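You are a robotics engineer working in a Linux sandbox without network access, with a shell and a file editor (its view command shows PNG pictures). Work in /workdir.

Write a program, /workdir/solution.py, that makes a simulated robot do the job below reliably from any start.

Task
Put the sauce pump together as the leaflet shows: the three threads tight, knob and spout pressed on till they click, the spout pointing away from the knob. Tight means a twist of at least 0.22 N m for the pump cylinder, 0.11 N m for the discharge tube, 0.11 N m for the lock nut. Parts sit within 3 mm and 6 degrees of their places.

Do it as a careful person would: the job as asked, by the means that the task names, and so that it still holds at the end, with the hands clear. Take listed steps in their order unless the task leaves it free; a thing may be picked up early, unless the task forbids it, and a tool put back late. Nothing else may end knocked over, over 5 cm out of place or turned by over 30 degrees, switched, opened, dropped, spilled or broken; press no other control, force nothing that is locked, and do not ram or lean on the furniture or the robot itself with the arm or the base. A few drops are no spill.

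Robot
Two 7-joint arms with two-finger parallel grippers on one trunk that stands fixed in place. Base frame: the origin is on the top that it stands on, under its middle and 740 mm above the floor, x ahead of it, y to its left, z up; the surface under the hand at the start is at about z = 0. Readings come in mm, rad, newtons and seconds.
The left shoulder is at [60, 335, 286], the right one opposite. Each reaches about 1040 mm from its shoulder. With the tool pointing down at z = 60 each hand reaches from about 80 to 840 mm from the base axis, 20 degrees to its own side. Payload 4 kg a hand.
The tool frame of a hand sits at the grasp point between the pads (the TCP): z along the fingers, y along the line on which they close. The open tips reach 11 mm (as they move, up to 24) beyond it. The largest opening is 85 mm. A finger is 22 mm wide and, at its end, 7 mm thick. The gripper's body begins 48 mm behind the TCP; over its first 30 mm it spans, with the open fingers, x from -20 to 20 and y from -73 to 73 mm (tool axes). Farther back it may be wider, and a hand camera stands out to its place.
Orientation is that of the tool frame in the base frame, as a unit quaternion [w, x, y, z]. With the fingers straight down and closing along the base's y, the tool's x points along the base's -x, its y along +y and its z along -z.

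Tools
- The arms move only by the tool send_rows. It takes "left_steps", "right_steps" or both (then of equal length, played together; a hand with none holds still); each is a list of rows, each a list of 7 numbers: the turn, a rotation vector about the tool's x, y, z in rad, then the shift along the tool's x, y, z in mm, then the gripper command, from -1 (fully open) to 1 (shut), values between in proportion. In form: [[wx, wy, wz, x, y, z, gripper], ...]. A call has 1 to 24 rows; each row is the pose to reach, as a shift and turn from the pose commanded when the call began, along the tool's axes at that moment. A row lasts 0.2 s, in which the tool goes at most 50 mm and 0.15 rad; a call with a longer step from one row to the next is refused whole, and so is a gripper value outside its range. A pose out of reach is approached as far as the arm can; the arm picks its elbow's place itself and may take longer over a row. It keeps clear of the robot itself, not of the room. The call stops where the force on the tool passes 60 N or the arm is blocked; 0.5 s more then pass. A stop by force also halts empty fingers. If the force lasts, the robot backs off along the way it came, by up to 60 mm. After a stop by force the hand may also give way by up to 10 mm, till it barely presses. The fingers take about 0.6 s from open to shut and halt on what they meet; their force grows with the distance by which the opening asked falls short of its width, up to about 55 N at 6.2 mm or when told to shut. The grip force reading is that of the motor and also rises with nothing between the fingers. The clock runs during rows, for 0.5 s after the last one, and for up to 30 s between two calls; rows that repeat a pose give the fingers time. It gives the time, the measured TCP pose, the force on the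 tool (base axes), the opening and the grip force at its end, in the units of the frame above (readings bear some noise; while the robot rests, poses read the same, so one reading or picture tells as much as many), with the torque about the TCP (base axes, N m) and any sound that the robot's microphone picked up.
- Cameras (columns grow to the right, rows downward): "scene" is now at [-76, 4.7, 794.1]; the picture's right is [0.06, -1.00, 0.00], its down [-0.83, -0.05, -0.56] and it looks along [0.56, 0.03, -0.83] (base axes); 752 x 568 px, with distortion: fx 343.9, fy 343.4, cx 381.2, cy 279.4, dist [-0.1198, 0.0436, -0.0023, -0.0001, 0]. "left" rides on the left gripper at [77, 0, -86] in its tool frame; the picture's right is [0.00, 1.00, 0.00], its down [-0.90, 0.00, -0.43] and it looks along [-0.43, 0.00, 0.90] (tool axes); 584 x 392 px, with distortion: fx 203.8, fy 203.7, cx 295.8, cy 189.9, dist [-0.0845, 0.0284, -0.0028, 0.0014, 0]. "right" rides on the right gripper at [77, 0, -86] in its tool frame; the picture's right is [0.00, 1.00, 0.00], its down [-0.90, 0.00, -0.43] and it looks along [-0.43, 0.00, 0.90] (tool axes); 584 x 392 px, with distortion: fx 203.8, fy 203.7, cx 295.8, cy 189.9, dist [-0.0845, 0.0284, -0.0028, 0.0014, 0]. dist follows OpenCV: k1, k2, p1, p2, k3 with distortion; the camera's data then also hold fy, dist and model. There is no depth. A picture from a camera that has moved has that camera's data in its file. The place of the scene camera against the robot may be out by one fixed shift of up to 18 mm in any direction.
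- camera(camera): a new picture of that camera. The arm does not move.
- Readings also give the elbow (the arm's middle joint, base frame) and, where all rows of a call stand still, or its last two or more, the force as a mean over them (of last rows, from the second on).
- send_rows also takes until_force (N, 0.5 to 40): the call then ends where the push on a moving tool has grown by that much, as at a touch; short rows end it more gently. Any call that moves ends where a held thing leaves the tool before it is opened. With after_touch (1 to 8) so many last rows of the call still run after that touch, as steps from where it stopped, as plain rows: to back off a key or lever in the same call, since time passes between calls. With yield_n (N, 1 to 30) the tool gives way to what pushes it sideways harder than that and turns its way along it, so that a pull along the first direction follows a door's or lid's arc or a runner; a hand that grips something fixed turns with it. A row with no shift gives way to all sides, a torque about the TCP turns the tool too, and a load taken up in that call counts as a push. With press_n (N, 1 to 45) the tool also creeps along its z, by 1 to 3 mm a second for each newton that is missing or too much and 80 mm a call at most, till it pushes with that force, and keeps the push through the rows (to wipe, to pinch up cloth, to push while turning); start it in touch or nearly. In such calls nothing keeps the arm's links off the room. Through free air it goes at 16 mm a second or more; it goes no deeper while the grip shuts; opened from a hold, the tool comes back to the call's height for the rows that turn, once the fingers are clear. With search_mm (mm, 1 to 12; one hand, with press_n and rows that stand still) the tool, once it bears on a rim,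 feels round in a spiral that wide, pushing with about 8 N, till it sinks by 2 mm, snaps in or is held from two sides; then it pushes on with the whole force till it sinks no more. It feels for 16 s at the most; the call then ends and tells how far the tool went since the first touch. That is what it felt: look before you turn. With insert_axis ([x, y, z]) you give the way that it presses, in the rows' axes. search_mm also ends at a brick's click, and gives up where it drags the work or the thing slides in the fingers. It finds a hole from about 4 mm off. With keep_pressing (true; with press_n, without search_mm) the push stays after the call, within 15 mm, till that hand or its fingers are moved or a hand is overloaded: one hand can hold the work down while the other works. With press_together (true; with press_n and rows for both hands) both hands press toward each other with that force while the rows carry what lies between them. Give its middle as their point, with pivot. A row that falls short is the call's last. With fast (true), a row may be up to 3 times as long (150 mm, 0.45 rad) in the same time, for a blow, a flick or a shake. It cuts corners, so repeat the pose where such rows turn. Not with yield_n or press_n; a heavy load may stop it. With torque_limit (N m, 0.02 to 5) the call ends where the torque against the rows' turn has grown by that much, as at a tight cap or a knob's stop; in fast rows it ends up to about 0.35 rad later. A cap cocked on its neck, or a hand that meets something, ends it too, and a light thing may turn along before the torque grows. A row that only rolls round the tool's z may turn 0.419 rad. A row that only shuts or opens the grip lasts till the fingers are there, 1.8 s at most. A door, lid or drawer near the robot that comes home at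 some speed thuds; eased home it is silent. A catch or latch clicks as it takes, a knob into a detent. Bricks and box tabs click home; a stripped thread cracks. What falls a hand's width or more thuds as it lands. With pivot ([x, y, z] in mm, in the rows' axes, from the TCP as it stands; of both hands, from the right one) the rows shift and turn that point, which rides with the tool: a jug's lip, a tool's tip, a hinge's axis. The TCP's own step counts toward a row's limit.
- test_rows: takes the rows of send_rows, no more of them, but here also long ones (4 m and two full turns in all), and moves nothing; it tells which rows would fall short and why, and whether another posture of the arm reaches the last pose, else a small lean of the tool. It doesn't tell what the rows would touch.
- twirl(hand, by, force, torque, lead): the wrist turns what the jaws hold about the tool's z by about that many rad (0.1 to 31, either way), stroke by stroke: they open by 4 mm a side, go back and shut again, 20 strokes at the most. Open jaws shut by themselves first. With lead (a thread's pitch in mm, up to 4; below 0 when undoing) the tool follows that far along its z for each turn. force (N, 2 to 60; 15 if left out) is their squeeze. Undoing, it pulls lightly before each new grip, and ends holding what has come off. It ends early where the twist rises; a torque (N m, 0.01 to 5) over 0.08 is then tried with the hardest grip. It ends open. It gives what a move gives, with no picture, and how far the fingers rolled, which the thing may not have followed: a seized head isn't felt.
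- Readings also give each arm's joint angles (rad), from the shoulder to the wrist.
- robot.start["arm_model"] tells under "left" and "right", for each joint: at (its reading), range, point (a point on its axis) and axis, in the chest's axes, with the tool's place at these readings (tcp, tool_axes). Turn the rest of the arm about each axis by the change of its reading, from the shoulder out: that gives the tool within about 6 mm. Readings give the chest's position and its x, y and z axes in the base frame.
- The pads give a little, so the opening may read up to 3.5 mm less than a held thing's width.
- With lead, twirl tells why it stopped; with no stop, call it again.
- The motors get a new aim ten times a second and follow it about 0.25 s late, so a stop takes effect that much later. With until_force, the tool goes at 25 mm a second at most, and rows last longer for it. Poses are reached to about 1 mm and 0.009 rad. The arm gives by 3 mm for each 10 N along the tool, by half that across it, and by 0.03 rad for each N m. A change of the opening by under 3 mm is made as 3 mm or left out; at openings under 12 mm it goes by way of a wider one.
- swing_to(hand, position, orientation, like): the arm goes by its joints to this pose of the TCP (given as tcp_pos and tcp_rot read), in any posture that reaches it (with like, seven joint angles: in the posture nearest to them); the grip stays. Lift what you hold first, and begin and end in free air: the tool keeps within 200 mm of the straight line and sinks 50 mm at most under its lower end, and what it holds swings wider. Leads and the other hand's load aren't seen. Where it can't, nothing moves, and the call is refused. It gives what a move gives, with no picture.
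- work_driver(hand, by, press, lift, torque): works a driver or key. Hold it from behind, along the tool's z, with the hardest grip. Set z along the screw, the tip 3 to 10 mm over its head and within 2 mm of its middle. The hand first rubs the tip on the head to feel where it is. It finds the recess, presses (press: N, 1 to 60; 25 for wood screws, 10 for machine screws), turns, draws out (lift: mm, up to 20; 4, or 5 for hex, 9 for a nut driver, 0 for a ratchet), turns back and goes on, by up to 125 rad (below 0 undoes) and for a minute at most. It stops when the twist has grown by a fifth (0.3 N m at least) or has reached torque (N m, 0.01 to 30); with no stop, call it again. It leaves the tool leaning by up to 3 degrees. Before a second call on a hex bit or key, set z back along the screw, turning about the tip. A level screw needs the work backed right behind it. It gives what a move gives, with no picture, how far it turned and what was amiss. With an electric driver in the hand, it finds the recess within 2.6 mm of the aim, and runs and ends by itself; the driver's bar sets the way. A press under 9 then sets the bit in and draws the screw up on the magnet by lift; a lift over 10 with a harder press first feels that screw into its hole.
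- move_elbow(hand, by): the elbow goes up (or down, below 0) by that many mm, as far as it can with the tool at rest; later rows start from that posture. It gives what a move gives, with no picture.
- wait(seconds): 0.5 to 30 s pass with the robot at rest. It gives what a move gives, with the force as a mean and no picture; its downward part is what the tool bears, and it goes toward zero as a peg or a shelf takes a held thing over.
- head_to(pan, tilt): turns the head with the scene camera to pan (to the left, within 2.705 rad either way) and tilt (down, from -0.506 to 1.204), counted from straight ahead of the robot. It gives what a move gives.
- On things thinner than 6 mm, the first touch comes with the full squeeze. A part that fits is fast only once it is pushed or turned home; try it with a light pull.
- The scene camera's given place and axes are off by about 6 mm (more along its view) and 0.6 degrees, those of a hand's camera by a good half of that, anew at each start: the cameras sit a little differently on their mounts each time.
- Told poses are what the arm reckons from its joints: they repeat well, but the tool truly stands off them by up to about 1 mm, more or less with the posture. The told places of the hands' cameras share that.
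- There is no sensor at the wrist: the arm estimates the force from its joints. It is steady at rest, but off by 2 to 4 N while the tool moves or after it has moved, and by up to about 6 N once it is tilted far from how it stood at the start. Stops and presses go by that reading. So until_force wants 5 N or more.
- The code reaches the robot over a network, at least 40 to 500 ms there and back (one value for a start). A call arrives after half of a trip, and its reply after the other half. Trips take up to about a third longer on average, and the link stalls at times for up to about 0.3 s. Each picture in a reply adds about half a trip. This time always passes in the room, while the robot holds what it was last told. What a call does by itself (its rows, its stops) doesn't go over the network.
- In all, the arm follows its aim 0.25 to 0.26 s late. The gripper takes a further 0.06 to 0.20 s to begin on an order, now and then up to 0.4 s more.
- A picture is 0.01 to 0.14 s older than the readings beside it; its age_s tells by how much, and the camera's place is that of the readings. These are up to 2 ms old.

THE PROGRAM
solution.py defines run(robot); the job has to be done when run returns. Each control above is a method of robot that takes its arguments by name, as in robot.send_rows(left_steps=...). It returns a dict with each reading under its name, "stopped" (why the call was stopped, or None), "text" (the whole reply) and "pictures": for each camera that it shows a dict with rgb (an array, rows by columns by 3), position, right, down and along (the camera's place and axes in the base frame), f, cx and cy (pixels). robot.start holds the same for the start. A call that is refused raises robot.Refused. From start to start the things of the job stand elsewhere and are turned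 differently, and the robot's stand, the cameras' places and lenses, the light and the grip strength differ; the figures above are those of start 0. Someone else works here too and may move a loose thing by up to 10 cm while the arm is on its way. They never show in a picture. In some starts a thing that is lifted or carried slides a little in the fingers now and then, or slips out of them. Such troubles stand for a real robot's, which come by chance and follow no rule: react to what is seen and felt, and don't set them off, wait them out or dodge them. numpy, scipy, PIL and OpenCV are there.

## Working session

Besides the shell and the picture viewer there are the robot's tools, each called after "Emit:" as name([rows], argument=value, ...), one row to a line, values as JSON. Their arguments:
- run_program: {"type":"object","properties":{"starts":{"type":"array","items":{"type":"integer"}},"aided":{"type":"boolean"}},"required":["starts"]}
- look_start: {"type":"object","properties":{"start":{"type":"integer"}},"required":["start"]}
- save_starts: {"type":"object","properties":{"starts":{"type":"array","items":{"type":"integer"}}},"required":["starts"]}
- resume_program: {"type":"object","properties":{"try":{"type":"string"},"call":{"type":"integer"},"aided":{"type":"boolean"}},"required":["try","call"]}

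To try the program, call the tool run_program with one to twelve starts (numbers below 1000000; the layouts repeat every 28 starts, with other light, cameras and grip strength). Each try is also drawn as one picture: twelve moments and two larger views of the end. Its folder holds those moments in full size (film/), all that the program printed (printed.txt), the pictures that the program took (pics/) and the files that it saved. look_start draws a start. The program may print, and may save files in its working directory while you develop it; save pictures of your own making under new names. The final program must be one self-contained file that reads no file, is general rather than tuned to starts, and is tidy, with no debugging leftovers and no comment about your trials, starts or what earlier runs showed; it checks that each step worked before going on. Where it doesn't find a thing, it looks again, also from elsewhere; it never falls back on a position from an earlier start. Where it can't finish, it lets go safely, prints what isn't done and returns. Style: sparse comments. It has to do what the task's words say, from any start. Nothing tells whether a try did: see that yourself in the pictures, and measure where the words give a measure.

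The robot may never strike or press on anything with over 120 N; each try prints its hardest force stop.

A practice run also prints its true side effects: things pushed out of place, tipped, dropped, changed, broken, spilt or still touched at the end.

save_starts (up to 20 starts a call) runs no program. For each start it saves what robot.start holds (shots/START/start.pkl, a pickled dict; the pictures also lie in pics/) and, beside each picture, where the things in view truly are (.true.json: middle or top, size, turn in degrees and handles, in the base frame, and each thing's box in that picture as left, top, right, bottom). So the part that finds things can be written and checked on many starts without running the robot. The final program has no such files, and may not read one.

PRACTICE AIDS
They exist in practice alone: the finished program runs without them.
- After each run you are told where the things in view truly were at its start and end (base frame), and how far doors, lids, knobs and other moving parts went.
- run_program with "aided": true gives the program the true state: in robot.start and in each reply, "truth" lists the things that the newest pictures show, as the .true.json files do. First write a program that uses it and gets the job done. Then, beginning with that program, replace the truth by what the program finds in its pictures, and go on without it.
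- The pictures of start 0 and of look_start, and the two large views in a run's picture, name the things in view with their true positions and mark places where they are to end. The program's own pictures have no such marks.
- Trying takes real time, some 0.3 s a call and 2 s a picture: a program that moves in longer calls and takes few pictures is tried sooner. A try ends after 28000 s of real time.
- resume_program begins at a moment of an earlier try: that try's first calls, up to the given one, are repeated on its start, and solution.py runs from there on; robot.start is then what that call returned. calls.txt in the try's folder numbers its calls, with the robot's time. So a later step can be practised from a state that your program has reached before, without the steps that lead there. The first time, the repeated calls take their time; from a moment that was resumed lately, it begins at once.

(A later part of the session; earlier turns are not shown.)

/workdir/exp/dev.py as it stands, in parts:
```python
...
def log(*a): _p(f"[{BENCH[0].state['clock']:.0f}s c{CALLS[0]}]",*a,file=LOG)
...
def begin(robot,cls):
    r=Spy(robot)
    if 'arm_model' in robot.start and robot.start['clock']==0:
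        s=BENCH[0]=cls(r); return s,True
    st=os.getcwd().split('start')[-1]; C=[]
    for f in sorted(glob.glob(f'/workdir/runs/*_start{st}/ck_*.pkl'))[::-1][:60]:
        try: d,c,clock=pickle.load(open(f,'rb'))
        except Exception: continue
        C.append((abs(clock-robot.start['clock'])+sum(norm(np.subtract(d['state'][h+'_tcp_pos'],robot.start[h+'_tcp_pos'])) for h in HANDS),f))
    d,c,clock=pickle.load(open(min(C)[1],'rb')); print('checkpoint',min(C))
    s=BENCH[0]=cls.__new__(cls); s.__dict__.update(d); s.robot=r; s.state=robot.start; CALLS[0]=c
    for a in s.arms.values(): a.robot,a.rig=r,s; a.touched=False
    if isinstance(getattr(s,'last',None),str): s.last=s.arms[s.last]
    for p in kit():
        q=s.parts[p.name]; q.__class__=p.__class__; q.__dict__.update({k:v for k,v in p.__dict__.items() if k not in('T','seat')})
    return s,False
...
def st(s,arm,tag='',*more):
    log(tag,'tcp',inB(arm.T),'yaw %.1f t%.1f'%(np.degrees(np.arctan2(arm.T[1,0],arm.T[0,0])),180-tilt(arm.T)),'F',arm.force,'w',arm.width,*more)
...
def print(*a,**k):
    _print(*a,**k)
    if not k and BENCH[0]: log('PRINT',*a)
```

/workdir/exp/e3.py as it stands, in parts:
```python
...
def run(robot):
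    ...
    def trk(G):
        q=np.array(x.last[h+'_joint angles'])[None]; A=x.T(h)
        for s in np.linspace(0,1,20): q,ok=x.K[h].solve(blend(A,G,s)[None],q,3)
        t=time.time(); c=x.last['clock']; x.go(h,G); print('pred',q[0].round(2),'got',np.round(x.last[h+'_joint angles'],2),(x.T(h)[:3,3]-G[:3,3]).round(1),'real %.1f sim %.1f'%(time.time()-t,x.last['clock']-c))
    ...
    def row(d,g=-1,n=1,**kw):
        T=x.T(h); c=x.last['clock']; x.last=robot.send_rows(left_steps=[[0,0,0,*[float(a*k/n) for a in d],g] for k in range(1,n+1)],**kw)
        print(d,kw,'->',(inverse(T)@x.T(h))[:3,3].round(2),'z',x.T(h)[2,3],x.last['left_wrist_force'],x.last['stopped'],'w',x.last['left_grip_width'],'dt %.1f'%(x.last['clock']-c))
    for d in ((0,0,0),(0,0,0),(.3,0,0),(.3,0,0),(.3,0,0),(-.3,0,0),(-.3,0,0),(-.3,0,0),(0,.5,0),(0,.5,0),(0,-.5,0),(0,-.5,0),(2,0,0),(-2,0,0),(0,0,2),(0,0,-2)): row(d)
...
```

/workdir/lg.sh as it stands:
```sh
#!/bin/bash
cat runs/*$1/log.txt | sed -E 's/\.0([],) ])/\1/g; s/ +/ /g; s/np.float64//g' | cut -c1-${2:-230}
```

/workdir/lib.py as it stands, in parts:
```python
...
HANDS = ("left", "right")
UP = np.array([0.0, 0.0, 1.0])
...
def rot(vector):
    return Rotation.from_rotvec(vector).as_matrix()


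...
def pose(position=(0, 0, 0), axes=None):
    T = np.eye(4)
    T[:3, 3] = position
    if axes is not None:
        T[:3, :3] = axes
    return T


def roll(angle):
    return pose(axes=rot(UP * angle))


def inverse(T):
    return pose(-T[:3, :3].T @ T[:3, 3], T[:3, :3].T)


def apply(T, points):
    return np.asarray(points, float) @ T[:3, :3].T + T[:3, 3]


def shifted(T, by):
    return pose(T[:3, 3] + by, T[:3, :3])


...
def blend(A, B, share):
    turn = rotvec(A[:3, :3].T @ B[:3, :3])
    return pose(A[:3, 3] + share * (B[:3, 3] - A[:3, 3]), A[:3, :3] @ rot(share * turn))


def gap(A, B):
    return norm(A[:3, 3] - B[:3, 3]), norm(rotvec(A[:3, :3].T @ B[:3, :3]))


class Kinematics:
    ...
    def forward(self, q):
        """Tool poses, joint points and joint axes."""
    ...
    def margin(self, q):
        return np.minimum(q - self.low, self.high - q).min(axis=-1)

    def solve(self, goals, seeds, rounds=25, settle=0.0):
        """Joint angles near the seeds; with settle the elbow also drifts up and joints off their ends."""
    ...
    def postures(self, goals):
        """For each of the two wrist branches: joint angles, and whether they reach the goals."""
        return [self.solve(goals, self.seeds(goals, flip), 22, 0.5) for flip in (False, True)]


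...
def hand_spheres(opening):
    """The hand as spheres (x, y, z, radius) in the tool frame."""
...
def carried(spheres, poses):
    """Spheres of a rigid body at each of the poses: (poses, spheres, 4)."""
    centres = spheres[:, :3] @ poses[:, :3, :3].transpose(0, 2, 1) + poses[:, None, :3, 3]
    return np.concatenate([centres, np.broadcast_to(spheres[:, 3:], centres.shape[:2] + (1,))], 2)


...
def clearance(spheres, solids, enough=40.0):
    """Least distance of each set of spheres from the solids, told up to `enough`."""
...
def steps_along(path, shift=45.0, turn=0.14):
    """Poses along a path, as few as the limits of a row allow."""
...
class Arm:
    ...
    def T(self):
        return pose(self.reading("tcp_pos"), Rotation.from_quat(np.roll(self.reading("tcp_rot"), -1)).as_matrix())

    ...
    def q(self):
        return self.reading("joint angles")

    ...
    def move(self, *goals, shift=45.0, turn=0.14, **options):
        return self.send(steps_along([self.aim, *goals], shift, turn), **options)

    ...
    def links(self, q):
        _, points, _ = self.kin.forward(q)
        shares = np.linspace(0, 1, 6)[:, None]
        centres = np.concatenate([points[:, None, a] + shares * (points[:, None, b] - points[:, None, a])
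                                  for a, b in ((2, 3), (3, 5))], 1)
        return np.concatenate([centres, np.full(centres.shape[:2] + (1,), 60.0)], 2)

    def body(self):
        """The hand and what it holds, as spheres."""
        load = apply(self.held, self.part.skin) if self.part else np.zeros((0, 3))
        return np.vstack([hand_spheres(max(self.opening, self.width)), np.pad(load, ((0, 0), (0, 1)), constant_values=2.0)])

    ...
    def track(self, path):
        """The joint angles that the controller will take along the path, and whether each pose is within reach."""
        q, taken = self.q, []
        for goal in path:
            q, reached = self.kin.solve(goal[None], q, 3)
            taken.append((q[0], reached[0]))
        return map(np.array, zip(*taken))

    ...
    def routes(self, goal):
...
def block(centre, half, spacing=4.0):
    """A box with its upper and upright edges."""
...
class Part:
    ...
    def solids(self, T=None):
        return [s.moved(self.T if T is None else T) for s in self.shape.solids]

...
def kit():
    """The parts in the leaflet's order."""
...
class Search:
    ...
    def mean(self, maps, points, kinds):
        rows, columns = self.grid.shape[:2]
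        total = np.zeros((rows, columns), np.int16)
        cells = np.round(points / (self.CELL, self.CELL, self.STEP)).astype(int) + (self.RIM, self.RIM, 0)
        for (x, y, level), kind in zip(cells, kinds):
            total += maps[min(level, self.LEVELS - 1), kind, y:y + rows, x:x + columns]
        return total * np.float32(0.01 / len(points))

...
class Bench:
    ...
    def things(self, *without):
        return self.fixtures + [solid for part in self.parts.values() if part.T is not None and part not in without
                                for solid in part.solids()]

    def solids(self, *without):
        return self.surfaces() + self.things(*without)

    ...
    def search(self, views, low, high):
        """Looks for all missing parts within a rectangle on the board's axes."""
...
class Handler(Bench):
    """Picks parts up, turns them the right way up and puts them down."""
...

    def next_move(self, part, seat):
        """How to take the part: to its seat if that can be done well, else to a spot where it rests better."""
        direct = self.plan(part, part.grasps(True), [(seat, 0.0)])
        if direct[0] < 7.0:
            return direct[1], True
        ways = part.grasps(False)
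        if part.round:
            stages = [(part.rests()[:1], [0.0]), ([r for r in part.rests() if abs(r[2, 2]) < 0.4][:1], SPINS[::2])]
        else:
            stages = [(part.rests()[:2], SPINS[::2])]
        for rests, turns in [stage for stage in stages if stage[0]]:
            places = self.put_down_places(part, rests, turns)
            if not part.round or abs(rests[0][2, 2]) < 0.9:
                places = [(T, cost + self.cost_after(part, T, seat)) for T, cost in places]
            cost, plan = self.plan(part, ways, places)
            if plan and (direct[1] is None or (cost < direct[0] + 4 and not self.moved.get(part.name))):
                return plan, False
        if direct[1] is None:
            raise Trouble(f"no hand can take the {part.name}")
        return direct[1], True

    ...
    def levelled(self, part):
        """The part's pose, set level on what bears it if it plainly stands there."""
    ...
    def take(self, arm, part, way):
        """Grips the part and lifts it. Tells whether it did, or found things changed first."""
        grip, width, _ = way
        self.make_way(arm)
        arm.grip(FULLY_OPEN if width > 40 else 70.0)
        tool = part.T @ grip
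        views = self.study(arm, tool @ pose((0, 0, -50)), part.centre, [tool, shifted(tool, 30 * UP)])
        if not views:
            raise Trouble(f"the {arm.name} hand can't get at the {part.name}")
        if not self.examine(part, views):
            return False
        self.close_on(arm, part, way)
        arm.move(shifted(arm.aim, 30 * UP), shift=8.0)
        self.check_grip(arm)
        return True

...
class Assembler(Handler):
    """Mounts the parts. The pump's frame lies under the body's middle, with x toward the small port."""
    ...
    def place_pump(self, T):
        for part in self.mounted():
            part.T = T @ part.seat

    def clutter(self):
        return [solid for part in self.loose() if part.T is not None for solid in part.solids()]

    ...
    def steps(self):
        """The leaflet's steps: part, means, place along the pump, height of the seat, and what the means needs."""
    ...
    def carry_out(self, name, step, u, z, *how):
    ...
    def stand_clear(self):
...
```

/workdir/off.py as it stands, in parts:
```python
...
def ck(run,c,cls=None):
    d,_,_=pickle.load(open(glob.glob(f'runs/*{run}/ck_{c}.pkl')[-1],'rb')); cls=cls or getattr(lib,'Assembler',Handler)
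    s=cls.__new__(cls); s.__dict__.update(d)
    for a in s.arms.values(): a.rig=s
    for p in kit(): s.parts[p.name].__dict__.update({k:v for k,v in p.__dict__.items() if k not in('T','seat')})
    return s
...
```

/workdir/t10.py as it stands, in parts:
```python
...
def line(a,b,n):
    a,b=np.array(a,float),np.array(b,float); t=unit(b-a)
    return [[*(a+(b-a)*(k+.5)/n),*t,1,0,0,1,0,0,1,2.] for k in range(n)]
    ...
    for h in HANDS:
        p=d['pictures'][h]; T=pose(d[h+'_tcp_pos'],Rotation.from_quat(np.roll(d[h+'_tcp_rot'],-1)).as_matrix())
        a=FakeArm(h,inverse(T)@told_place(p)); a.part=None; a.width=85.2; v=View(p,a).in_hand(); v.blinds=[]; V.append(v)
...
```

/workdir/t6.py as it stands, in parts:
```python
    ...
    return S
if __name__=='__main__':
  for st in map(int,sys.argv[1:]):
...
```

Emit:
run_program(starts=[0,1,2,3,4,5,34,7,8,9,10,11])

```text
start 0: the program ran to its end; ended at 130 s after 46 calls; force stops 0; side effects: none; picture: runs/047_start0/film.png
truly, at the start (base frame, mm): large valve ball middle [496.0, 169.0, 20.0], turned 116.0 degrees; small valve ball middle [296.0, -35.0, 7.0], turned -10.0 degrees; cylinder seal middle [651.0, -28.0, 23.0], turned 135.0 degrees; plunger middle [651.0, -170.0, 96.0], turned -152.0 degrees; bridge plate middle [435.0, 230.0, 24.0], turned 135.0 degrees; guide bush middle [648.0, 74.0, 20.0], turned 135.0 degrees; gauging collar middle [752.0, -108.0, 22.0], turned 135.0 degrees; gauging collar middle [706.0, -154.0, 22.0], turned 135.0 degrees; return spring middle [538.0, -167.0, 37.0], turned 110.0 degrees; spring washer middle [516.0, 106.0, 24.0], turned 135.0 degrees; pump cylinder middle [588.0, -62.0, 33.0], turned -71.0 degrees; discharge tube middle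 [624.0, -96.0, 25.0], turned -75.0 degrees; lock nut middle [332.0, 60.0, 18.0], turned -134.0 degrees; pump knob middle [347.0, 165.0, 28.0], turned -57.0 degrees; pump spout middle [243.0, 91.0, 20.0], turned 24.0 degrees; sauce pump leaflet middle [354.0, -260.0, 133.0], turned 131.0 degrees
truly, at the end (base frame, mm): large valve ball middle [496.0, 169.0, 20.0], turned 116.0 degrees; small valve ball middle [296.0, -35.0, 7.0], turned -10.0 degrees; cylinder seal middle [651.0, -28.0, 23.0], turned 135.0 degrees; plunger middle [651.0, -170.0, 96.0], turned -152.0 degrees; bridge plate middle [435.0, 230.0, 24.0], turned 135.0 degrees; guide bush middle [648.0, 74.0, 20.0], turned 135.0 degrees; gauging collar middle [752.0, -108.0, 22.0], turned 135.0 degrees; gauging collar middle [706.0, -154.0, 22.0], turned 135.0 degrees; return spring middle [538.0, -167.0, 37.0], turned 110.0 degrees; spring washer middle [516.0, 106.0, 24.0], turned 135.0 degrees; pump cylinder middle [588.0, -62.0, 33.0], turned -71.0 degrees; discharge tube middle [624.0, -96.0, 25.0], turned -75.0 degrees; lock nut middle [332.0, 60.0, 18.0], turned -134.0 degrees; pump knob middle [347.0, 165.0, 28.0], turned -57.0 degrees; pump spout middle [243.0, 91.0, 20.0], turned 24.0 degrees; pump body middle [484.0, -10.0, 25.0], turned 135.0 degrees
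[]

start 1: the program ran to its end; ended at 127 s after 47 calls; force stops 0; side effects: none; picture: runs/047_start1/film.png
truly, at the start (base frame, mm): large valve ball middle [807.0, -57.0, 8.0], turned 0.0 degrees; small valve ball middle [480.0, 141.0, 19.0], turned 83.0 degrees; cylinder seal middle [651.0, -28.0, 23.0], turned 135.0 degrees; plunger middle [481.0, -112.0, 96.0], turned 40.0 degrees; bridge plate middle [435.0, 230.0, 24.0], turned 135.0 degrees; guide bush middle [726.0, -27.0, 20.0], turned -178.0 degrees; gauging collar middle [752.0, -108.0, 22.0], turned 135.0 degrees; gauging collar middle [706.0, -154.0, 22.0], turned 135.0 degrees; return spring middle [599.0, 177.0, 8.0], turned -32.0 degrees; spring washer middle [516.0, 106.0, 24.0], turned 135.0 degrees; pump cylinder middle [608.0, -253.0, 33.0], turned 12.0 degrees; discharge tube middle [243.0, 118.0, 23.0], turned -159.0 degrees; lock nut middle [416.0, 162.0, 18.0], turned -143.0 degrees; pump knob middle [401.0, -30.0, 28.0], turned -44.0 degrees; pump spout middle [360.0, 39.0, 21.0], turned 179.0 degrees; sauce pump leaflet middle [239.0, -150.0, 133.0], turned 136.0 degrees
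truly, at the end (base frame, mm): large valve ball middle [807.0, -57.0, 8.0], turned 0.0 degrees; cylinder seal middle [651.0, -28.0, 23.0], turned 135.0 degrees; plunger middle [481.0, -112.0, 96.0], turned 40.0 degrees; bridge plate middle [435.0, 230.0, 24.0], turned 135.0 degrees; guide bush middle [726.0, -27.0, 20.0], turned -178.0 degrees; gauging collar middle [752.0, -108.0, 22.0], turned 135.0 degrees; gauging collar middle [706.0, -154.0, 22.0], turned 135.0 degrees; return spring middle [599.0, 177.0, 8.0], turned -32.0 degrees; spring washer middle [516.0, 106.0, 24.0], turned 135.0 degrees; pump cylinder middle [608.0, -253.0, 33.0], turned 12.0 degrees; discharge tube middle [243.0, 118.0, 23.0], turned -159.0 degrees; lock nut middle [416.0, 162.0, 18.0], turned -143.0 degrees; pump knob middle [401.0, -30.0, 28.0], turned -44.0 degrees; pump spout middle [360.0, 39.0, 21.0], turned 179.0 degrees; pump body middle [484.0, -10.0, 25.0], turned 135.0 degrees; pump drying board middle [516.0, 21.0, 13.0], turned 135.0 degrees
[]

start 2: the program ran to its end; ended at 139 s after 48 calls; force stops 0; side effects: none; picture: runs/047_start2/film.png
truly, at the start (base frame, mm): large valve ball middle [736.0, -27.0, 20.0], turned 143.0 degrees; small valve ball middle [543.0, 24.0, 19.0], turned -35.0 degrees; cylinder seal middle [686.0, -63.0, 23.0], turned 135.0 degrees; plunger middle [698.0, -222.0, 96.0], turned -24.0 degrees; bridge plate middle [470.0, 195.0, 24.0], turned 135.0 degrees; guide bush middle [511.0, -128.0, 20.0], turned 60.0 degrees; gauging collar middle [787.0, -143.0, 22.0], turned 135.0 degrees; gauging collar middle [741.0, -189.0, 22.0], turned 135.0 degrees; return spring middle [602.0, 77.0, 37.0], turned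 137.0 degrees; spring washer middle [552.0, 71.0, 24.0], turned 135.0 degrees; pump cylinder middle [626.0, -135.0, 33.0], turned -157.0 degrees; discharge tube middle [379.0, -93.0, 13.0], turned 24.0 degrees; lock nut middle [634.0, 33.0, 18.0], turned 141.0 degrees; pump knob middle [394.0, 139.0, 28.0], turned 116.0 degrees; pump spout middle [548.0, 150.0, 21.0], turned 46.0 degrees; sauce pump leaflet middle [310.0, -211.0, 133.0], turned 141.0 degrees
truly, at the end (base frame, mm): large valve ball middle [736.0, -27.0, 20.0], turned 143.0 degrees; small valve ball middle [543.0, 24.0, 19.0], turned -35.0 degrees; cylinder seal middle [686.0, -63.0, 23.0], turned 135.0 degrees; plunger middle [698.0, -222.0, 96.0], turned -24.0 degrees; bridge plate middle [470.0, 195.0, 24.0], turned 135.0 degrees; guide bush middle [511.0, -128.0, 20.0], turned 60.0 degrees; gauging collar middle [787.0, -143.0, 22.0], turned 135.0 degrees; gauging collar middle [741.0, -189.0, 22.0], turned 135.0 degrees; return spring middle [602.0, 77.0, 37.0], turned 137.0 degrees; spring washer middle [552.0, 71.0, 24.0], turned 135.0 degrees; pump cylinder middle [626.0, -135.0, 33.0], turned -157.0 degrees; discharge tube middle [379.0, -93.0, 13.0], turned 24.0 degrees; lock nut middle [634.0, 33.0, 18.0], turned 141.0 degrees; pump knob middle [394.0, 139.0, 28.0], turned 116.0 degrees; pump spout middle [548.0, 150.0, 21.0], turned 46.0 degrees; pump body middle [520.0, -46.0, 25.0], turned 135.0 degrees
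[]

start 3: the program ran to its end; ended at 139 s after 47 calls; force stops 0; side effects: none; picture: runs/047_start3/film.png
truly, at the start (base frame, mm): large valve ball middle [354.0, 148.0, 20.0], turned -157.0 degrees; small valve ball middle [474.0, -95.0, 19.0], turned -147.0 degrees; cylinder seal middle [651.0, -28.0, 23.0], turned 135.0 degrees; plunger middle [768.0, -51.0, 96.0], turned -170.0 degrees; bridge plate middle [435.0, 230.0, 24.0], turned 135.0 degrees; guide bush middle [603.0, 50.0, 20.0], turned 78.0 degrees; gauging collar middle [752.0, -108.0, 22.0], turned 135.0 degrees; gauging collar middle [706.0, -154.0, 22.0], turned 135.0 degrees; return spring middle [534.0, 138.0, 37.0], turned 49.0 degrees; spring washer middle [516.0, 106.0, 24.0], turned 135.0 degrees; pump cylinder middle [585.0, -82.0, 33.0], turned 157.0 degrees; discharge tube middle [514.0, -193.0, 18.0], turned -165.0 degrees; lock nut middle [466.0, 118.0, 18.0], turned 46.0 degrees; pump knob middle [379.0, -18.0, 28.0], turned -53.0 degrees; pump spout middle [537.0, 73.0, 23.0], turned 43.0 degrees; sauce pump leaflet middle [305.0, -219.0, 133.0], turned 129.0 degrees
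truly, at the end (base frame, mm): large valve ball middle [354.0, 148.0, 20.0], turned -157.0 degrees; small valve ball middle [474.0, -95.0, 19.0], turned -147.0 degrees; cylinder seal middle [651.0, -28.0, 23.0], turned 135.0 degrees; plunger middle [768.0, -51.0, 96.0], turned -170.0 degrees; bridge plate middle [435.0, 230.0, 24.0], turned 135.0 degrees; guide bush middle [603.0, 50.0, 20.0], turned 78.0 degrees; gauging collar middle [752.0, -108.0, 22.0], turned 135.0 degrees; gauging collar middle [706.0, -154.0, 22.0], turned 135.0 degrees; return spring middle [534.0, 138.0, 37.0], turned 49.0 degrees; spring washer middle [516.0, 106.0, 24.0], turned 135.0 degrees; pump cylinder middle [585.0, -82.0, 33.0], turned 157.0 degrees; discharge tube middle [514.0, -193.0, 18.0], turned -165.0 degrees; lock nut middle [466.0, 118.0, 18.0], turned 46.0 degrees; pump knob middle [379.0, -18.0, 28.0], turned -53.0 degrees; pump spout middle [537.0, 73.0, 23.0], turned 43.0 degrees; pump body middle [484.0, -11.0, 25.0], turned 135.0 degrees
[]

start 4: the program ran to its end; ended at 131 s after 49 calls; force stops 0; side effects: none; picture: runs/047_start4/film.png
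truly, at the start (base frame, mm): large valve ball middle [612.0, 84.0, 20.0], turned 103.0 degrees; small valve ball middle [644.0, 33.0, 19.0], turned 103.0 degrees; cylinder seal middle [615.0, 7.0, 23.0], turned 135.0 degrees; plunger middle [713.0, 7.0, 96.0], turned -75.0 degrees; bridge plate middle [399.0, 265.0, 24.0], turned 135.0 degrees; guide bush middle [514.0, -187.0, 13.0], turned -70.0 degrees; gauging collar middle [716.0, -73.0, 22.0], turned 135.0 degrees; gauging collar middle [670.0, -119.0, 22.0], turned 135.0 degrees; return spring middle [402.0, 118.0, 37.0], turned 72.0 degrees; spring washer middle [481.0, 142.0, 24.0], turned 135.0 degrees; pump cylinder middle [436.0, -91.0, 32.0], turned -26.0 degrees; discharge tube middle [263.0, 94.0, 23.0], turned -93.0 degrees; lock nut middle [346.0, 175.0, 18.0], turned -103.0 degrees; pump knob middle [356.0, 1.0, 28.0], turned 65.0 degrees; pump spout middle [223.0, 178.0, 20.0], turned -44.0 degrees; sauce pump leaflet middle [277.0, -184.0, 133.0], turned 141.0 degrees
truly, at the end (base frame, mm): large valve ball middle [612.0, 84.0, 20.0], turned 103.0 degrees; small valve ball middle [644.0, 33.0, 19.0], turned 103.0 degrees; cylinder seal middle [615.0, 7.0, 23.0], turned 135.0 degrees; plunger middle [713.0, 7.0, 96.0], turned -75.0 degrees; bridge plate middle [399.0, 265.0, 24.0], turned 135.0 degrees; guide bush middle [514.0, -187.0, 13.0], turned -70.0 degrees; gauging collar middle [716.0, -73.0, 22.0], turned 135.0 degrees; gauging collar middle [670.0, -119.0, 22.0], turned 135.0 degrees; return spring middle [402.0, 118.0, 37.0], turned 72.0 degrees; spring washer middle [481.0, 142.0, 24.0], turned 135.0 degrees; pump cylinder middle [436.0, -91.0, 32.0], turned -26.0 degrees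; discharge tube middle [263.0, 94.0, 23.0], turned -93.0 degrees; lock nut middle [346.0, 175.0, 18.0], turned -103.0 degrees; pump knob middle [356.0, 1.0, 28.0], turned 65.0 degrees; pump spout middle [223.0, 178.0, 20.0], turned -44.0 degrees; pump body middle [449.0, 25.0, 25.0], turned 135.0 degrees
[]

start 5: the program ran to its end; ended at 124 s after 47 calls; force stops 0; side effects: none; picture: runs/047_start5/film.png
truly, at the start (base frame, mm): large valve ball middle [624.0, 62.0, 20.0], turned -106.0 degrees; small valve ball middle [581.0, -10.0, 19.0], turned -102.0 degrees; cylinder seal middle [651.0, -28.0, 23.0], turned 135.0 degrees; plunger middle [598.0, 106.0, 96.0], turned -83.0 degrees; bridge plate middle [435.0, 230.0, 24.0], turned 135.0 degrees; guide bush middle [537.0, 174.0, 20.0], turned -161.0 degrees; gauging collar middle [752.0, -108.0, 22.0], turned 135.0 degrees; gauging collar middle [706.0, -154.0, 22.0], turned 135.0 degrees; return spring middle [444.0, -142.0, 8.0], turned 149.0 degrees; spring washer middle [516.0, 106.0, 24.0], turned 135.0 degrees; pump cylinder middle [554.0, -66.0, 33.0], turned 139.0 degrees; discharge tube middle [370.0, 137.0, 25.0], turned 118.0 degrees; lock nut middle [346.0, 21.0, 18.0], turned -26.0 degrees; pump knob middle [323.0, 84.0, 28.0], turned -54.0 degrees; pump spout middle [286.0, 181.0, 20.0], turned -72.0 degrees; sauce pump leaflet middle [275.0, -158.0, 133.0], turned 131.0 degrees
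truly, at the end (base frame, mm): large valve ball middle [624.0, 62.0, 20.0], turned -106.0 degrees; small valve ball middle [581.0, -10.0, 19.0], turned -102.0 degrees; cylinder seal middle [651.0, -28.0, 23.0], turned 135.0 degrees; plunger middle [598.0, 106.0, 96.0], turned -83.0 degrees; bridge plate middle [435.0, 230.0, 24.0], turned 135.0 degrees; guide bush middle [537.0, 174.0, 20.0], turned -161.0 degrees; gauging collar middle [752.0, -108.0, 22.0], turned 135.0 degrees; gauging collar middle [706.0, -154.0, 22.0], turned 135.0 degrees; return spring middle [444.0, -142.0, 8.0], turned 149.0 degrees; spring washer middle [516.0, 106.0, 24.0], turned 135.0 degrees; pump cylinder middle [554.0, -66.0, 33.0], turned 139.0 degrees; discharge tube middle [370.0, 137.0, 25.0], turned 118.0 degrees; lock nut middle [346.0, 21.0, 18.0], turned -26.0 degrees; pump knob middle [323.0, 84.0, 28.0], turned -54.0 degrees; pump spout middle [286.0, 181.0, 20.0], turned -72.0 degrees; pump body middle [484.0, -10.0, 25.0], turned 135.0 degrees
[]

start 34: the program ran to its end; ended at 125 s after 46 calls; force stops 0; side effects: none; picture: runs/047_start34/film.png
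truly, at the start (base frame, mm): large valve ball middle [444.0, -40.0, 20.0], turned -108.0 degrees; small valve ball middle [220.0, -5.0, 19.0], turned 104.0 degrees; cylinder seal middle [580.0, -99.0, 23.0], turned 135.0 degrees; plunger middle [571.0, -202.0, 96.0], turned 80.0 degrees; bridge plate middle [364.0, 159.0, 24.0], turned 135.0 degrees; guide bush middle [465.0, -253.0, 20.0], turned 132.0 degrees; gauging collar middle [681.0, -179.0, 22.0], turned 135.0 degrees; gauging collar middle [635.0, -225.0, 22.0], turned 135.0 degrees; return spring middle [492.0, -328.0, 20.0], turned -63.0 degrees; spring washer middle [445.0, 35.0, 24.0], turned 135.0 degrees; pump cylinder middle [737.0, -134.0, 31.0], turned 46.0 degrees; discharge tube middle [508.0, -5.0, 25.0], turned 138.0 degrees; lock nut middle [432.0, -192.0, 18.0], turned -25.0 degrees; pump knob middle [340.0, -21.0, 28.0], turned 71.0 degrees; pump spout middle [302.0, 32.0, 21.0], turned -178.0 degrees; sauce pump leaflet middle [262.0, -277.0, 133.0], turned 139.0 degrees
truly, at the end (base frame, mm): large valve ball middle [444.0, -40.0, 20.0], turned -108.0 degrees; small valve ball middle [220.0, -5.0, 19.0], turned 104.0 degrees; cylinder seal middle [580.0, -99.0, 23.0], turned 135.0 degrees; plunger middle [571.0, -202.0, 96.0], turned 80.0 degrees; bridge plate middle [364.0, 159.0, 24.0], turned 135.0 degrees; guide bush middle [465.0, -253.0, 20.0], turned 132.0 degrees; gauging collar middle [681.0, -179.0, 22.0], turned 135.0 degrees; gauging collar middle [635.0, -225.0, 22.0], turned 135.0 degrees; return spring middle [492.0, -328.0, 20.0], turned -63.0 degrees; spring washer middle [445.0, 35.0, 24.0], turned 135.0 degrees; pump cylinder middle [737.0, -134.0, 31.0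], turned 46.0 degrees; discharge tube middle [508.0, -5.0, 25.0], turned 138.0 degrees; lock nut middle [432.0, -192.0, 18.0], turned -25.0 degrees; pump knob middle [340.0, -21.0, 28.0], turned 71.0 degrees; pump spout middle [302.0, 32.0, 21.0], turned -178.0 degrees; pump body middle [414.0, -81.0, 25.0], turned 135.0 degrees
[]

start 7: the program ran to its end; ended at 126 s after 47 calls; force stops 0; side effects: none; picture: runs/047_start7/film.png
truly, at the start (base frame, mm): large valve ball middle [615.0, -42.0, 20.0], turned -124.0 degrees; small valve ball middle [372.0, 359.0, 7.0], turned -159.0 degrees; cylinder seal middle [635.0, 7.0, 23.0], turned 135.0 degrees; plunger middle [663.0, -187.0, 96.0], turned -100.0 degrees; bridge plate middle [419.0, 265.0, 24.0], turned 135.0 degrees; guide bush middle [577.0, -134.0, 20.0], turned 150.0 degrees; gauging collar middle [736.0, -73.0, 22.0], turned 135.0 degrees; gauging collar middle [690.0, -119.0, 22.0], turned 135.0 degrees; return spring middle [639.0, 103.0, 37.0], turned -170.0 degrees; spring washer middle [501.0, 142.0, 24.0], turned 135.0 degrees; pump cylinder middle [563.0, 200.0, 31.0], turned 5.0 degrees; discharge tube middle [339.0, 145.0, 25.0], turned 107.0 degrees; lock nut middle [379.0, 34.0, 18.0], turned -35.0 degrees; pump knob middle [318.0, 55.0, 28.0], turned -55.0 degrees; pump spout middle [448.0, -102.0, 16.0], turned 121.0 degrees; pump body middle [469.0, 25.0, 25.0], turned 135.0 degrees
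truly, at the end (base frame, mm): large valve ball middle [615.0, -42.0, 20.0], turned -124.0 degrees; small valve ball middle [372.0, 359.0, 7.0], turned -159.0 degrees; cylinder seal middle [635.0, 7.0, 23.0], turned 135.0 degrees; plunger middle [663.0, -187.0, 96.0], turned -100.0 degrees; bridge plate middle [419.0, 265.0, 24.0], turned 135.0 degrees; guide bush middle [577.0, -134.0, 20.0], turned 150.0 degrees; gauging collar middle [736.0, -73.0, 22.0], turned 135.0 degrees; gauging collar middle [690.0, -119.0, 22.0], turned 135.0 degrees; return spring middle [639.0, 103.0, 37.0], turned -170.0 degrees; spring washer middle [501.0, 142.0, 24.0], turned 135.0 degrees; pump cylinder middle [563.0, 200.0, 31.0], turned 5.0 degrees; discharge tube middle [339.0, 145.0, 25.0], turned 107.0 degrees; lock nut middle [379.0, 34.0, 18.0], turned -35.0 degrees; pump knob middle [318.0, 55.0, 28.0], turned -55.0 degrees; pump spout middle [448.0, -102.0, 16.0], turned 121.0 degrees; pump body middle [469.0, 25.0, 25.0], turned 135.0 degrees
[]

start 8: the program ran to its end; ended at 146 s after 48 calls; force stops 0; side effects: none; picture: runs/047_start8/film.png
truly, at the start (base frame, mm): large valve ball middle [386.0, 27.0, 20.0], turned 72.0 degrees; cylinder seal middle [651.0, -28.0, 23.0], turned 135.0 degrees; plunger middle [610.0, -267.0, 96.0], turned 67.0 degrees; bridge plate middle [435.0, 230.0, 24.0], turned 135.0 degrees; guide bush middle [642.0, 41.0, 20.0], turned -141.0 degrees; gauging collar middle [752.0, -108.0, 22.0], turned 135.0 degrees; gauging collar middle [706.0, -154.0, 22.0], turned 135.0 degrees; return spring middle [358.0, -1.0, 37.0], turned 37.0 degrees; spring washer middle [516.0, 106.0, 24.0], turned 135.0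 degrees; pump cylinder middle [772.0, -51.0, 33.0], turned -140.0 degrees; discharge tube middle [487.0, -130.0, 23.0], turned -84.0 degrees; lock nut middle [385.0, 156.0, 18.0], turned -30.0 degrees; pump knob middle [274.0, 277.0, 16.0], turned -16.0 degrees; pump spout middle [553.0, 14.0, 21.0], turned 164.0 degrees; sauce pump leaflet middle [318.0, -220.0, 133.0], turned 140.0 degrees; pump body middle [484.0, -10.0, 25.0], turned 135.0 degrees
truly, at the end (base frame, mm): large valve ball middle [386.0, 27.0, 20.0], turned 72.0 degrees; small valve ball middle [681.0, -65.0, 19.0], turned 141.0 degrees; cylinder seal middle [651.0, -28.0, 23.0], turned 135.0 degrees; plunger middle [610.0, -267.0, 96.0], turned 67.0 degrees; bridge plate middle [435.0, 230.0, 24.0], turned 135.0 degrees; guide bush middle [642.0, 41.0, 20.0], turned -141.0 degrees; gauging collar middle [752.0, -108.0, 22.0], turned 135.0 degrees; gauging collar middle [706.0, -154.0, 22.0], turned 135.0 degrees; return spring middle [358.0, -1.0, 37.0], turned 37.0 degrees; spring washer middle [516.0, 106.0, 24.0], turned 135.0 degrees; pump cylinder middle [772.0, -51.0, 33.0], turned -140.0 degrees; discharge tube middle [487.0, -130.0, 23.0], turned -84.0 degrees; lock nut middle [385.0, 156.0, 18.0], turned -30.0 degrees; pump knob middle [274.0, 277.0, 16.0], turned -16.0 degrees; pump spout middle [553.0, 14.0, 21.0], turned 164.0 degrees; pump body middle [484.0, -10.0, 25.0], turned 135.0 degrees
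[]

start 9: the program ran to its end; ended at 140 s after 49 calls; force stops 0; side effects: none; picture: runs/047_start9/film.png
truly, at the start (base frame, mm): large valve ball middle [569.0, -167.0, 20.0], turned 147.0 degrees; small valve ball middle [376.0, 58.0, 19.0], turned 42.0 degrees; cylinder seal middle [651.0, -99.0, 23.0], turned 135.0 degrees; plunger middle [717.0, -404.0, 10.0], turned 44.0 degrees; bridge plate middle [435.0, 159.0, 24.0], turned 135.0 degrees; guide bush middle [618.0, -185.0, 20.0], turned -78.0 degrees; gauging collar middle [752.0, -179.0, 22.0], turned 135.0 degrees; gauging collar middle [706.0, -225.0, 22.0], turned 135.0 degrees; return spring middle [438.0, -145.0, 37.0], turned 47.0 degrees; spring washer middle [516.0, 36.0, 24.0], turned 135.0 degrees; pump cylinder middle [575.0, -235.0, 33.0], turned 71.0 degrees; discharge tube middle [474.0, -182.0, 25.0], turned 82.0 degrees; lock nut middle [539.0, -46.0, 18.0], turned -81.0 degrees; pump knob middle [396.0, -30.0, 28.0], turned -52.0 degrees; pump spout middle [392.0, 88.0, 21.0], turned -37.0 degrees; sauce pump leaflet middle [232.0, -188.0, 133.0], turned 138.0 degrees
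truly, at the end (base frame, mm): large valve ball middle [569.0, -167.0, 20.0], turned 147.0 degrees; small valve ball middle [376.0, 58.0, 19.0], turned 42.0 degrees; cylinder seal middle [651.0, -99.0, 23.0], turned 135.0 degrees; plunger middle [717.0, -404.0, 10.0], turned 44.0 degrees; bridge plate middle [435.0, 159.0, 24.0], turned 135.0 degrees; guide bush middle [618.0, -185.0, 20.0], turned -78.0 degrees; gauging collar middle [752.0, -179.0, 22.0], turned 135.0 degrees; gauging collar middle [706.0, -225.0, 22.0], turned 135.0 degrees; return spring middle [438.0, -145.0, 37.0], turned 47.0 degrees; spring washer middle [516.0, 36.0, 24.0], turned 135.0 degrees; pump cylinder middle [575.0, -235.0, 33.0], turned 71.0 degrees; discharge tube middle [474.0, -182.0, 25.0], turned 82.0 degrees; lock nut middle [539.0, -46.0, 18.0], turned -81.0 degrees; pump knob middle [396.0, -30.0, 28.0], turned -52.0 degrees; pump spout middle [392.0, 88.0, 21.0], turned -37.0 degrees; pump body middle [484.0, -81.0, 25.0], turned 135.0 degrees
[]

start 10: the program ran to its end; ended at 129 s after 48 calls; force stops 0; side effects: none; picture: runs/047_start10/film.png
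truly, at the start (base frame, mm): large valve ball middle [545.0, 152.0, 20.0], turned 157.0 degrees; small valve ball middle [554.0, -7.0, 19.0], turned 134.0 degrees; cylinder seal middle [651.0, -28.0, 23.0], turned 135.0 degrees; plunger middle [542.0, 37.0, 96.0], turned -38.0 degrees; bridge plate middle [435.0, 230.0, 24.0], turned 135.0 degrees; guide bush middle [606.0, 90.0, 20.0], turned -107.0 degrees; gauging collar middle [752.0, -108.0, 22.0], turned 135.0 degrees; gauging collar middle [706.0, -154.0, 22.0], turned 135.0 degrees; return spring middle [819.0, -39.0, 8.0], turned -46.0 degrees; spring washer middle [516.0, 106.0, 24.0], turned 135.0 degrees; pump cylinder middle [353.0, 35.0, 33.0], turned 128.0 degrees; discharge tube middle [487.0, -117.0, 25.0], turned -174.0 degrees; lock nut middle [694.0, 16.0, 18.0], turned 10.0 degrees; pump knob middle [188.0, 50.0, 16.0], turned 72.0 degrees; pump spout middle [363.0, 162.0, 21.0], turned 171.0 degrees; sauce pump leaflet middle [371.0, -262.0, 133.0], turned 138.0 degrees
truly, at the end (base frame, mm): large valve ball middle [545.0, 152.0, 20.0], turned 157.0 degrees; small valve ball middle [554.0, -7.0, 19.0], turned 134.0 degrees; cylinder seal middle [651.0, -28.0, 23.0], turned 135.0 degrees; plunger middle [542.0, 37.0, 96.0], turned -38.0 degrees; bridge plate middle [435.0, 230.0, 24.0], turned 135.0 degrees; guide bush middle [606.0, 90.0, 20.0], turned -107.0 degrees; gauging collar middle [752.0, -108.0, 22.0], turned 135.0 degrees; gauging collar middle [706.0, -154.0, 22.0], turned 135.0 degrees; return spring middle [819.0, -39.0, 8.0], turned -46.0 degrees; spring washer middle [516.0, 106.0, 24.0], turned 135.0 degrees; pump cylinder middle [353.0, 35.0, 33.0], turned 128.0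 degrees; discharge tube middle [487.0, -117.0, 25.0], turned -174.0 degrees; lock nut middle [694.0, 16.0, 18.0], turned 10.0 degrees; pump knob middle [188.0, 50.0, 16.0], turned 72.0 degrees; pump spout middle [363.0, 162.0, 21.0], turned 171.0 degrees; pump body middle [484.0, -11.0, 25.0], turned 135.0 degrees
[]

start 11: the program ran to its end; ended at 137 s after 46 calls; force stops 0; side effects: none; picture: runs/047_start11/film.png
truly, at the start (base frame, mm): small valve ball middle [460.0, -89.0, 19.0], turned 151.0 degrees; cylinder seal middle [671.0, -28.0, 23.0], turned 135.0 degrees; plunger middle [707.0, -200.0, 96.0], turned -23.0 degrees; bridge plate middle [455.0, 230.0, 24.0], turned 135.0 degrees; guide bush middle [562.0, -182.0, 20.0], turned 95.0 degrees; gauging collar middle [772.0, -108.0, 22.0], turned 135.0 degrees; gauging collar middle [726.0, -154.0, 22.0], turned 135.0 degrees; return spring middle [603.0, -131.0, 37.0], turned -29.0 degrees; spring washer middle [536.0, 106.0, 24.0], turned 135.0 degrees; pump cylinder middle [505.0, -118.0, 32.0], turned 112.0 degrees; discharge tube middle [414.0, 49.0, 25.0], turned -14.0 degrees; lock nut middle [350.0, 20.0, 18.0], turned -80.0 degrees; pump knob middle [645.0, 96.0, 28.0], turned 64.0 degrees; pump spout middle [238.0, 106.0, 15.0], turned 123.0 degrees; sauce pump leaflet middle [304.0, -224.0, 133.0], turned 126.0 degrees; pump body middle [504.0, -10.0, 25.0], turned 135.0 degrees
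truly, at the end (base frame, mm): small valve ball middle [460.0, -89.0, 19.0], turned 151.0 degrees; cylinder seal middle [671.0, -28.0, 23.0], turned 135.0 degrees; plunger middle [707.0, -200.0, 96.0], turned -23.0 degrees; bridge plate middle [455.0, 230.0, 24.0], turned 135.0 degrees; guide bush middle [562.0, -182.0, 20.0], turned 95.0 degrees; gauging collar middle [772.0, -108.0, 22.0], turned 135.0 degrees; gauging collar middle [726.0, -154.0, 22.0], turned 135.0 degrees; return spring middle [603.0, -131.0, 37.0], turned -29.0 degrees; spring washer middle [536.0, 106.0, 24.0], turned 135.0 degrees; pump cylinder middle [505.0, -118.0, 32.0], turned 112.0 degrees; discharge tube middle [414.0, 49.0, 25.0], turned -14.0 degrees; lock nut middle [350.0, 20.0, 18.0], turned -80.0 degrees; pump knob middle [645.0, 96.0, 28.0], turned 64.0 degrees; pump spout middle [238.0, 106.0, 15.0], turned 123.0 degrees; pump body middle [504.0, -10.0, 25.0], turned 135.0 degrees; pump drying board middle [536.0, 21.0, 13.0], turned 135.0 degrees
[]
```

```bash
cd /workdir; cat > mock.py <<'E'
"""kinematic dry run of the whole job from a bearings checkpoint: planning, travel and clearances only"""
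import sys,glob,time,pickle,traceback,re,types
import lib; from lib import *
sys.modules['solmod']=lib
np.set_printoptions(suppress=True,precision=1,linewidth=200)
OUT=[]; CUR=['']
def say(*a): OUT.append(' '.join(map(str,a)))
class Robot:
    class Refused(Exception): pass
    def __init__(r,s): r.s=s; r.st=dict(s.state); r.st['text']=''; r.block={h:0 for h in HANDS}; r.hits={}
    def put(r,h,q,T):
        r.st=st=dict(r.st); k=r.s.arms[h].kin
        st[h+'_joint angles']=q; st[h+'_tcp_pos']=T[:3,3].copy(); st[h+'_tcp_rot']=np.roll(Rotation.from_matrix(T[:3,:3]).as_quat(),1); st[h+'_elbow']=k.forward(q[None])[1][0,3]
        st[h+'_wrist_force']=np.zeros(3); st[h+'_torque']=np.zeros(3); st['stopped']=None
    def watch(r,a,path,Q):
        s=r.s; fn=[f.name for f in traceback.extract_stack() if f.filename.endswith('lib.py') and f.name not in('send','move','command','grip','settle')][-1]
        near=[p for p in s.parts.values() if p.T is not None and p.name==CUR[0]]
        c=clearance(carried(hand_spheres(max(a.opening,r.block[a.name])),path),s.solids(*near)).min()
        cl=clearance(a.links(Q),s.solids()).min()
        cp=clearance(carried(np.pad(apply(a.held,a.part.skin),((0,0),(0,1))),path),s.fixtures+s.clutter()+(s.things()if fn=='travel' else [])).min() if a.part else 9
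        for kind,v,lim in(('hand',c,0),('link',cl,0),('load',cp,-1.5)):
            if v<lim: key=(CUR[0],fn,kind); r.hits[key]=min(r.hits.get(key,0),round(v,1))
    def send_rows(r,**k):
        h='left' if 'left_steps' in k else 'right'; a=r.s.arms[h]; rows=k[h+'_steps']; q=a.q; prev=a.aim; path=[]; Q=[]; T=a.T; ok=[True]
        for row in rows:
            G=a.aim@pose(row[3:6],rot(row[:3]))
            for f in (0.5,1):
                g=blend(prev,G,f); qq,ok=a.kin.solve(g[None],q,4); q=qq[0]; T=g if ok[0] else a.kin.forward(qq)[0][0]; path.append(T); Q.append(q)
            prev=G
        if not ok[0] and gap(T,G)[0]>4: r.hits[(CUR[0],[f.name for f in traceback.extract_stack() if f.filename.endswith('lib.py') and f.name not in('send','move','command','grip','settle')][-1],'short')]=round(gap(T,G)[0])
        r.watch(a,np.array(path),np.array(Q)); r.put(h,q,T); w=42.6*(1-rows[-1][6])
        r.st[h+'_grip_width']=max(w,r.block[h]); r.st['clock']+=0.2*len(rows)+0.9; return r.st
    def move_elbow(r,hand,by):
        a=r.s.arms[hand]; q,ok=a.kin.solve(a.T[None],a.q,40,0.5); r.put(hand,q[0],a.T); r.st['clock']+=2; return r.st
    def swing_to(r,hand,position,orientation,like):
        r.put(hand,np.array(like),pose(position,Rotation.from_quat(np.roll(orientation,-1)).as_matrix())); r.st['clock']+=8; say('   swing',CUR[0],hand); return r.st
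def wrap(cls,name,f):
    old=getattr(cls,name); setattr(cls,name,lambda s,*a,**k:f(old,s,*a,**k))
Arm.picture=lambda a:types.SimpleNamespace()
def examine(s,part,views):
    part.T=s.levelled(part); return True
Handler.examine=examine
Handler.measure_held=lambda s,a,v:1
Handler.look_again=lambda s,p:None
Assembler.sight_pump=lambda s,v:0
Assembler.sight_mouth=lambda s,*a:np.zeros(3)
lib.fit=lambda shape,T,*a,**k:(T,0.7); lib.tint=lambda *a:1
Assembler.holds_fast=lambda s,a:True
Assembler.tighten=lambda s,a,n,e:True
def probe(s,arm,entry,depth): arm.move(shifted(entry,2*UP),shifted(entry,-depth*UP)); return depth
Assembler.probe=probe
def push(s,arm,lowest,limit):
    arm.move(shifted(arm.aim,UP*(lowest+3-arm.aim[2,3])))
    if limit>40: s.heard.append('snap')
Assembler.push=push
def close_on(old,s,arm,part,way): s.robot.block[arm.name]=way[1]; return old(s,arm,part,way)
wrap(Handler,'close_on',close_on)
def let_go(old,s,arm): s.robot.block[arm.name]=0; return old(s,arm)
wrap(Handler,'let_go',let_go)
def study(old,s,arm,*a,**k):
    V=old(s,arm,*a,**k)
    if len(V)<2: say('   views',len(V),CUR[0],traceback.extract_stack()[-3].name)
    return V
wrap(Bench,'study',study)
PL=[]
def nm(old,s,part,seat):
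    t=time.process_time(); r=old(s,part,seat); (arm,way,T,end),final=r; tl=lambda M:round(np.degrees(np.arccos(np.clip(M[2,2],-1,1))))
    PL.append(f"{arm.name[0]}{tl(T)}>{'F' if final else tl(end)}p{180-tl(way[0])}"+('!%.0fs'%(time.process_time()-t) if time.process_time()-t>8 else '')); return r
wrap(Handler,'next_move',nm)
lib.print=lambda *a:say('   PRINT',*a)
def load(st):
    f=[re.search(r'c(\d+)\] === checkpoint bearings',open(l).read()) and l for l in sorted(glob.glob(f'runs/*_start{st}/log.txt'))]; l=[x for x in f if x][-1]
    c=re.search(r'c(\d+)\] === checkpoint bearings',open(l).read())[1]; d,_,_=pickle.load(open(l.replace('log.txt',f'ck_{c}.pkl'),'rb'))
    s=Assembler.__new__(Assembler); s.__dict__.update(d); s.robot=Robot(s)
    for a in s.arms.values(): a.rig=s; a.robot=s.robot; a.touched=False
    for p in kit(): s.parts[p.name].__dict__.update({k:v for k,v in p.__dict__.items() if k not in('T','seat')})
    return s
def go(st,tweak=None):
    s=load(st); OUT.clear(); t=time.process_time(); line=[]
    if tweak: tweak(s)
    for name,*step in s.steps():
        CUR[0]=name; PL.clear()
        try: s.carry_out(name,*step)
        except Trouble as e:
            say('   FAILED',name); p=s.parts[name]; p.seat=pose((step[1],0,step[2])); s.place_pump(s.body.T)
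            for a in s.arms.values(): a.part=None
        if len(PL)>1 or '-v' in sys.argv: line.append(name.split()[-1]+' '+' '.join(PL))
    CUR[0]='end'; s.stand_clear(); o=[]
    for x in OUT:
        if x not in o: o.append(x)
    return f"== {st}: sim {s.state['clock']:.0f}s cpu {time.process_time()-t:.0f}s | "+' | '.join(line)+''.join('\n'+x for x in o)+(f'\n   hits {s.robot.hits}'.replace('np.float64','') if s.robot.hits else '')
if __name__=='__main__':
    from multiprocessing import Pool
    for r in Pool(2).imap(go,[int(a) for a in sys.argv[1:] if a[0]!='-']): print(r,flush=True)
E
export OMP_NUM_THREADS=1 OPENBLAS_NUM_THREADS=1; time python3 mock.py 0 1 2 3 4 5 34 7 8 9 10 11
```

```text
== 0: sim 1520s cpu 64s | ball l0>0p0 l0>Fp0 | cylinder l90>0p90 l0>Fp0 | tube r93>0p75 r0>Fp0 | spout r106>102p101!12s r102>Fp40
   PRINT cylinder: the cylinder did not come tight
== 1: sim 1194s cpu 39s | ball r0>0p30 r0>Fp0 | cylinder r90>0p45 r0>Fp0 | tube r82>0p45 r0>Fp0 | spring r91>0p75 r0>Fp0
Still running in the background as job /tmp/bash_jobs.1000/aa10ae4cd5cb (pid 7581).
```

```bash
cd /workdir; ps aux | grep mock | head; kill -- -$(cat /tmp/bash_jobs.1000/aa10ae4cd5cb/pid); export OMP_NUM_THREADS=1 OPENBLAS_NUM_THREADS=1; cat > t_m.py <<'E'
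import faulthandler,sys; faulthandler.dump_traceback_later(80,exit=True)
import mock; print(mock.go(int(sys.argv[1])))
E
(python3 t_m.py 2 2>&1 | tail -22 &  python3 t_m.py 3 2>&1 | tail -22; wait) | cut -c1-200
```

```text
agent     7722  0.0  0.0   4320  2668 ?        S    16:17   0:00 grep mock
== 3: sim 1217s cpu 49s | cylinder l89>0p45 r0>Fp0 | tube r100>0p45 r0>Fp0 | plunger r0>0p30 r0>Fp0 | spout r90>102p101!11s r102>Fp40
Timeout (0:01:20)!
Thread 0x00007f90d1f19780 (most recent call first):
  <invalid frame>
```

```bash
cd /workdir; export OMP_NUM_THREADS=1 OPENBLAS_NUM_THREADS=1; cat > t_m.py <<'E'
import signal,sys,traceback
import mock
def h(*a): print(mock.CUR,mock.OUT,mock.PL,[(f.name,f.lineno) for f in traceback.extract_stack()]); sys.exit()
signal.signal(signal.SIGALRM,h); signal.alarm(90)
print(mock.go(int(sys.argv[1])))
E
(python3 t_m.py 2 2>&1 | tail -22 &  python3 t_m.py 4 2>&1 | tail -22; wait) | cut -c1-900
```

```text
== 4: sim 1200s cpu 59s | cylinder l89>0p45 l0>Fp0 | tube r82>0p60 r0>Fp0 | plunger r0>0p30 r0>Fp0 | bush r64>0p45 r0>Fp25 | spout r95>102p101!13s r102>Fp40
['second collar'] ['   views 1 guide bush hover', '   views 0 second collar take', "   PRINT second collar: the right hand can't get at the second collar"] ['r0>Fp15', 'r0>Fp30'] [('<module>', 5), ('go', 83), ('carry_out', 2048), ('drop_in', 1946), ('pick', 1904), ('fetch', 1643), ('take', 1561), ('<lambda>', 38), ('study', 61), ('study', 1414), ('travel', 471), ('route', 429), ('can_follow', 396), ('track', 391), ('solve', 116), ('forward', 104), ('h', 3)]
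```

```bash
cd /workdir; export OMP_NUM_THREADS=1 OPENBLAS_NUM_THREADS=1; cat > t_m.py <<'E'
import signal,sys,traceback
import mock; from lib import *
def tv(old,a,goal,solids,onward=(),margin=14.):
    try: return old(a,goal,solids,onward,margin)
    except Trouble as e:
        B=inverse(a.rig.board); print('FAIL',mock.CUR,a.name,'at',a.T[:3,3],a.q,'goal',goal[:3,3],goal[:3,2],goal[:3,0])
        for q,ok in a.kin.postures(np.array([goal,*onward])): print('  ',ok,q.round(2),a.kin.margin(q).round(2),clearance(a.links(q),solids))
        body=a.body(); ends=clearance(carried(body,np.array([a.T,goal])),solids); print('ends',ends)
        for way in a.routes(goal):
            path=np.array(steps_along(way,12.,.07)); q,ok=a.track(steps_along(way+list(onward),30.,.12))
            print('   ',len(way),'clr %.1f'%clearance(carried(body,path),solids).min(),ok[-1],ok.mean().round(2),'margin %.2f'%a.kin.margin(q).min(),np.minimum(q-a.kin.low,a.kin.high-q).min(0).argmin(),'links %.0f'%clearance(a.links(q),solids).min())
        N[0]+=1
        if N[0]>=int(sys.argv[2]): sys.exit()
        raise
N=[0]
mock.wrap(Arm,'travel',tv)
print(mock.go(int(sys.argv[1])))
E
timeout 300 python3 t_m.py 2 2 2>&1 | cut -c1-200
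```

```text
(no output)
```

```bash
cd /workdir; export OMP_NUM_THREADS=1 OPENBLAS_NUM_THREADS=1; sed -i 's/^N=\[0\]/N=[0]\ndef h(*a): print(mock.CUR,mock.OUT,mock.PL,[(f.name,f.lineno) for f in traceback.extract_stack()]); sys.exit()\nsignal.signal(signal.SIGALRM,h); signal.alarm(100)/' t_m.py; timeout 120 python3 -u t_m.py 2 1 2>&1 | cut -c1-600
```

```text
(no output)
```

```bash
cd /workdir; export OMP_NUM_THREADS=1 OPENBLAS_NUM_THREADS=1; sed -i 's/; sys.exit()$/; os._exit(0)/; s/sys.exit()/os._exit(0)/; s/^import signal,/import os,signal,/; s/alarm(100)/alarm(75)/' t_m.py; timeout -s KILL 100 python3 -u t_m.py 2 1 > m.txt 2>&1; cut -c1-600 m.txt
```

```text
(no output)
```

```bash
cd /workdir; export OMP_NUM_THREADS=1 OPENBLAS_NUM_THREADS=1; tail -6 t_m.py | cut -c1-150; ps aux | grep "t_m\|mock" | grep -v grep | cut -c1-60; uptime
```

```text
        raise
N=[0]
def h(*a): print(mock.CUR,mock.OUT,mock.PL,[(f.name,f.lineno) for f in traceback.extract_stack()]); os._exit(0)
signal.signal(signal.SIGALRM,h); signal.alarm(75)
mock.wrap(Arm,'travel',tv)
print(mock.go(int(sys.argv[1])))
 16:22:38 up  8:58,  0 users,  load average: 0.73, 1.40, 1.36
```

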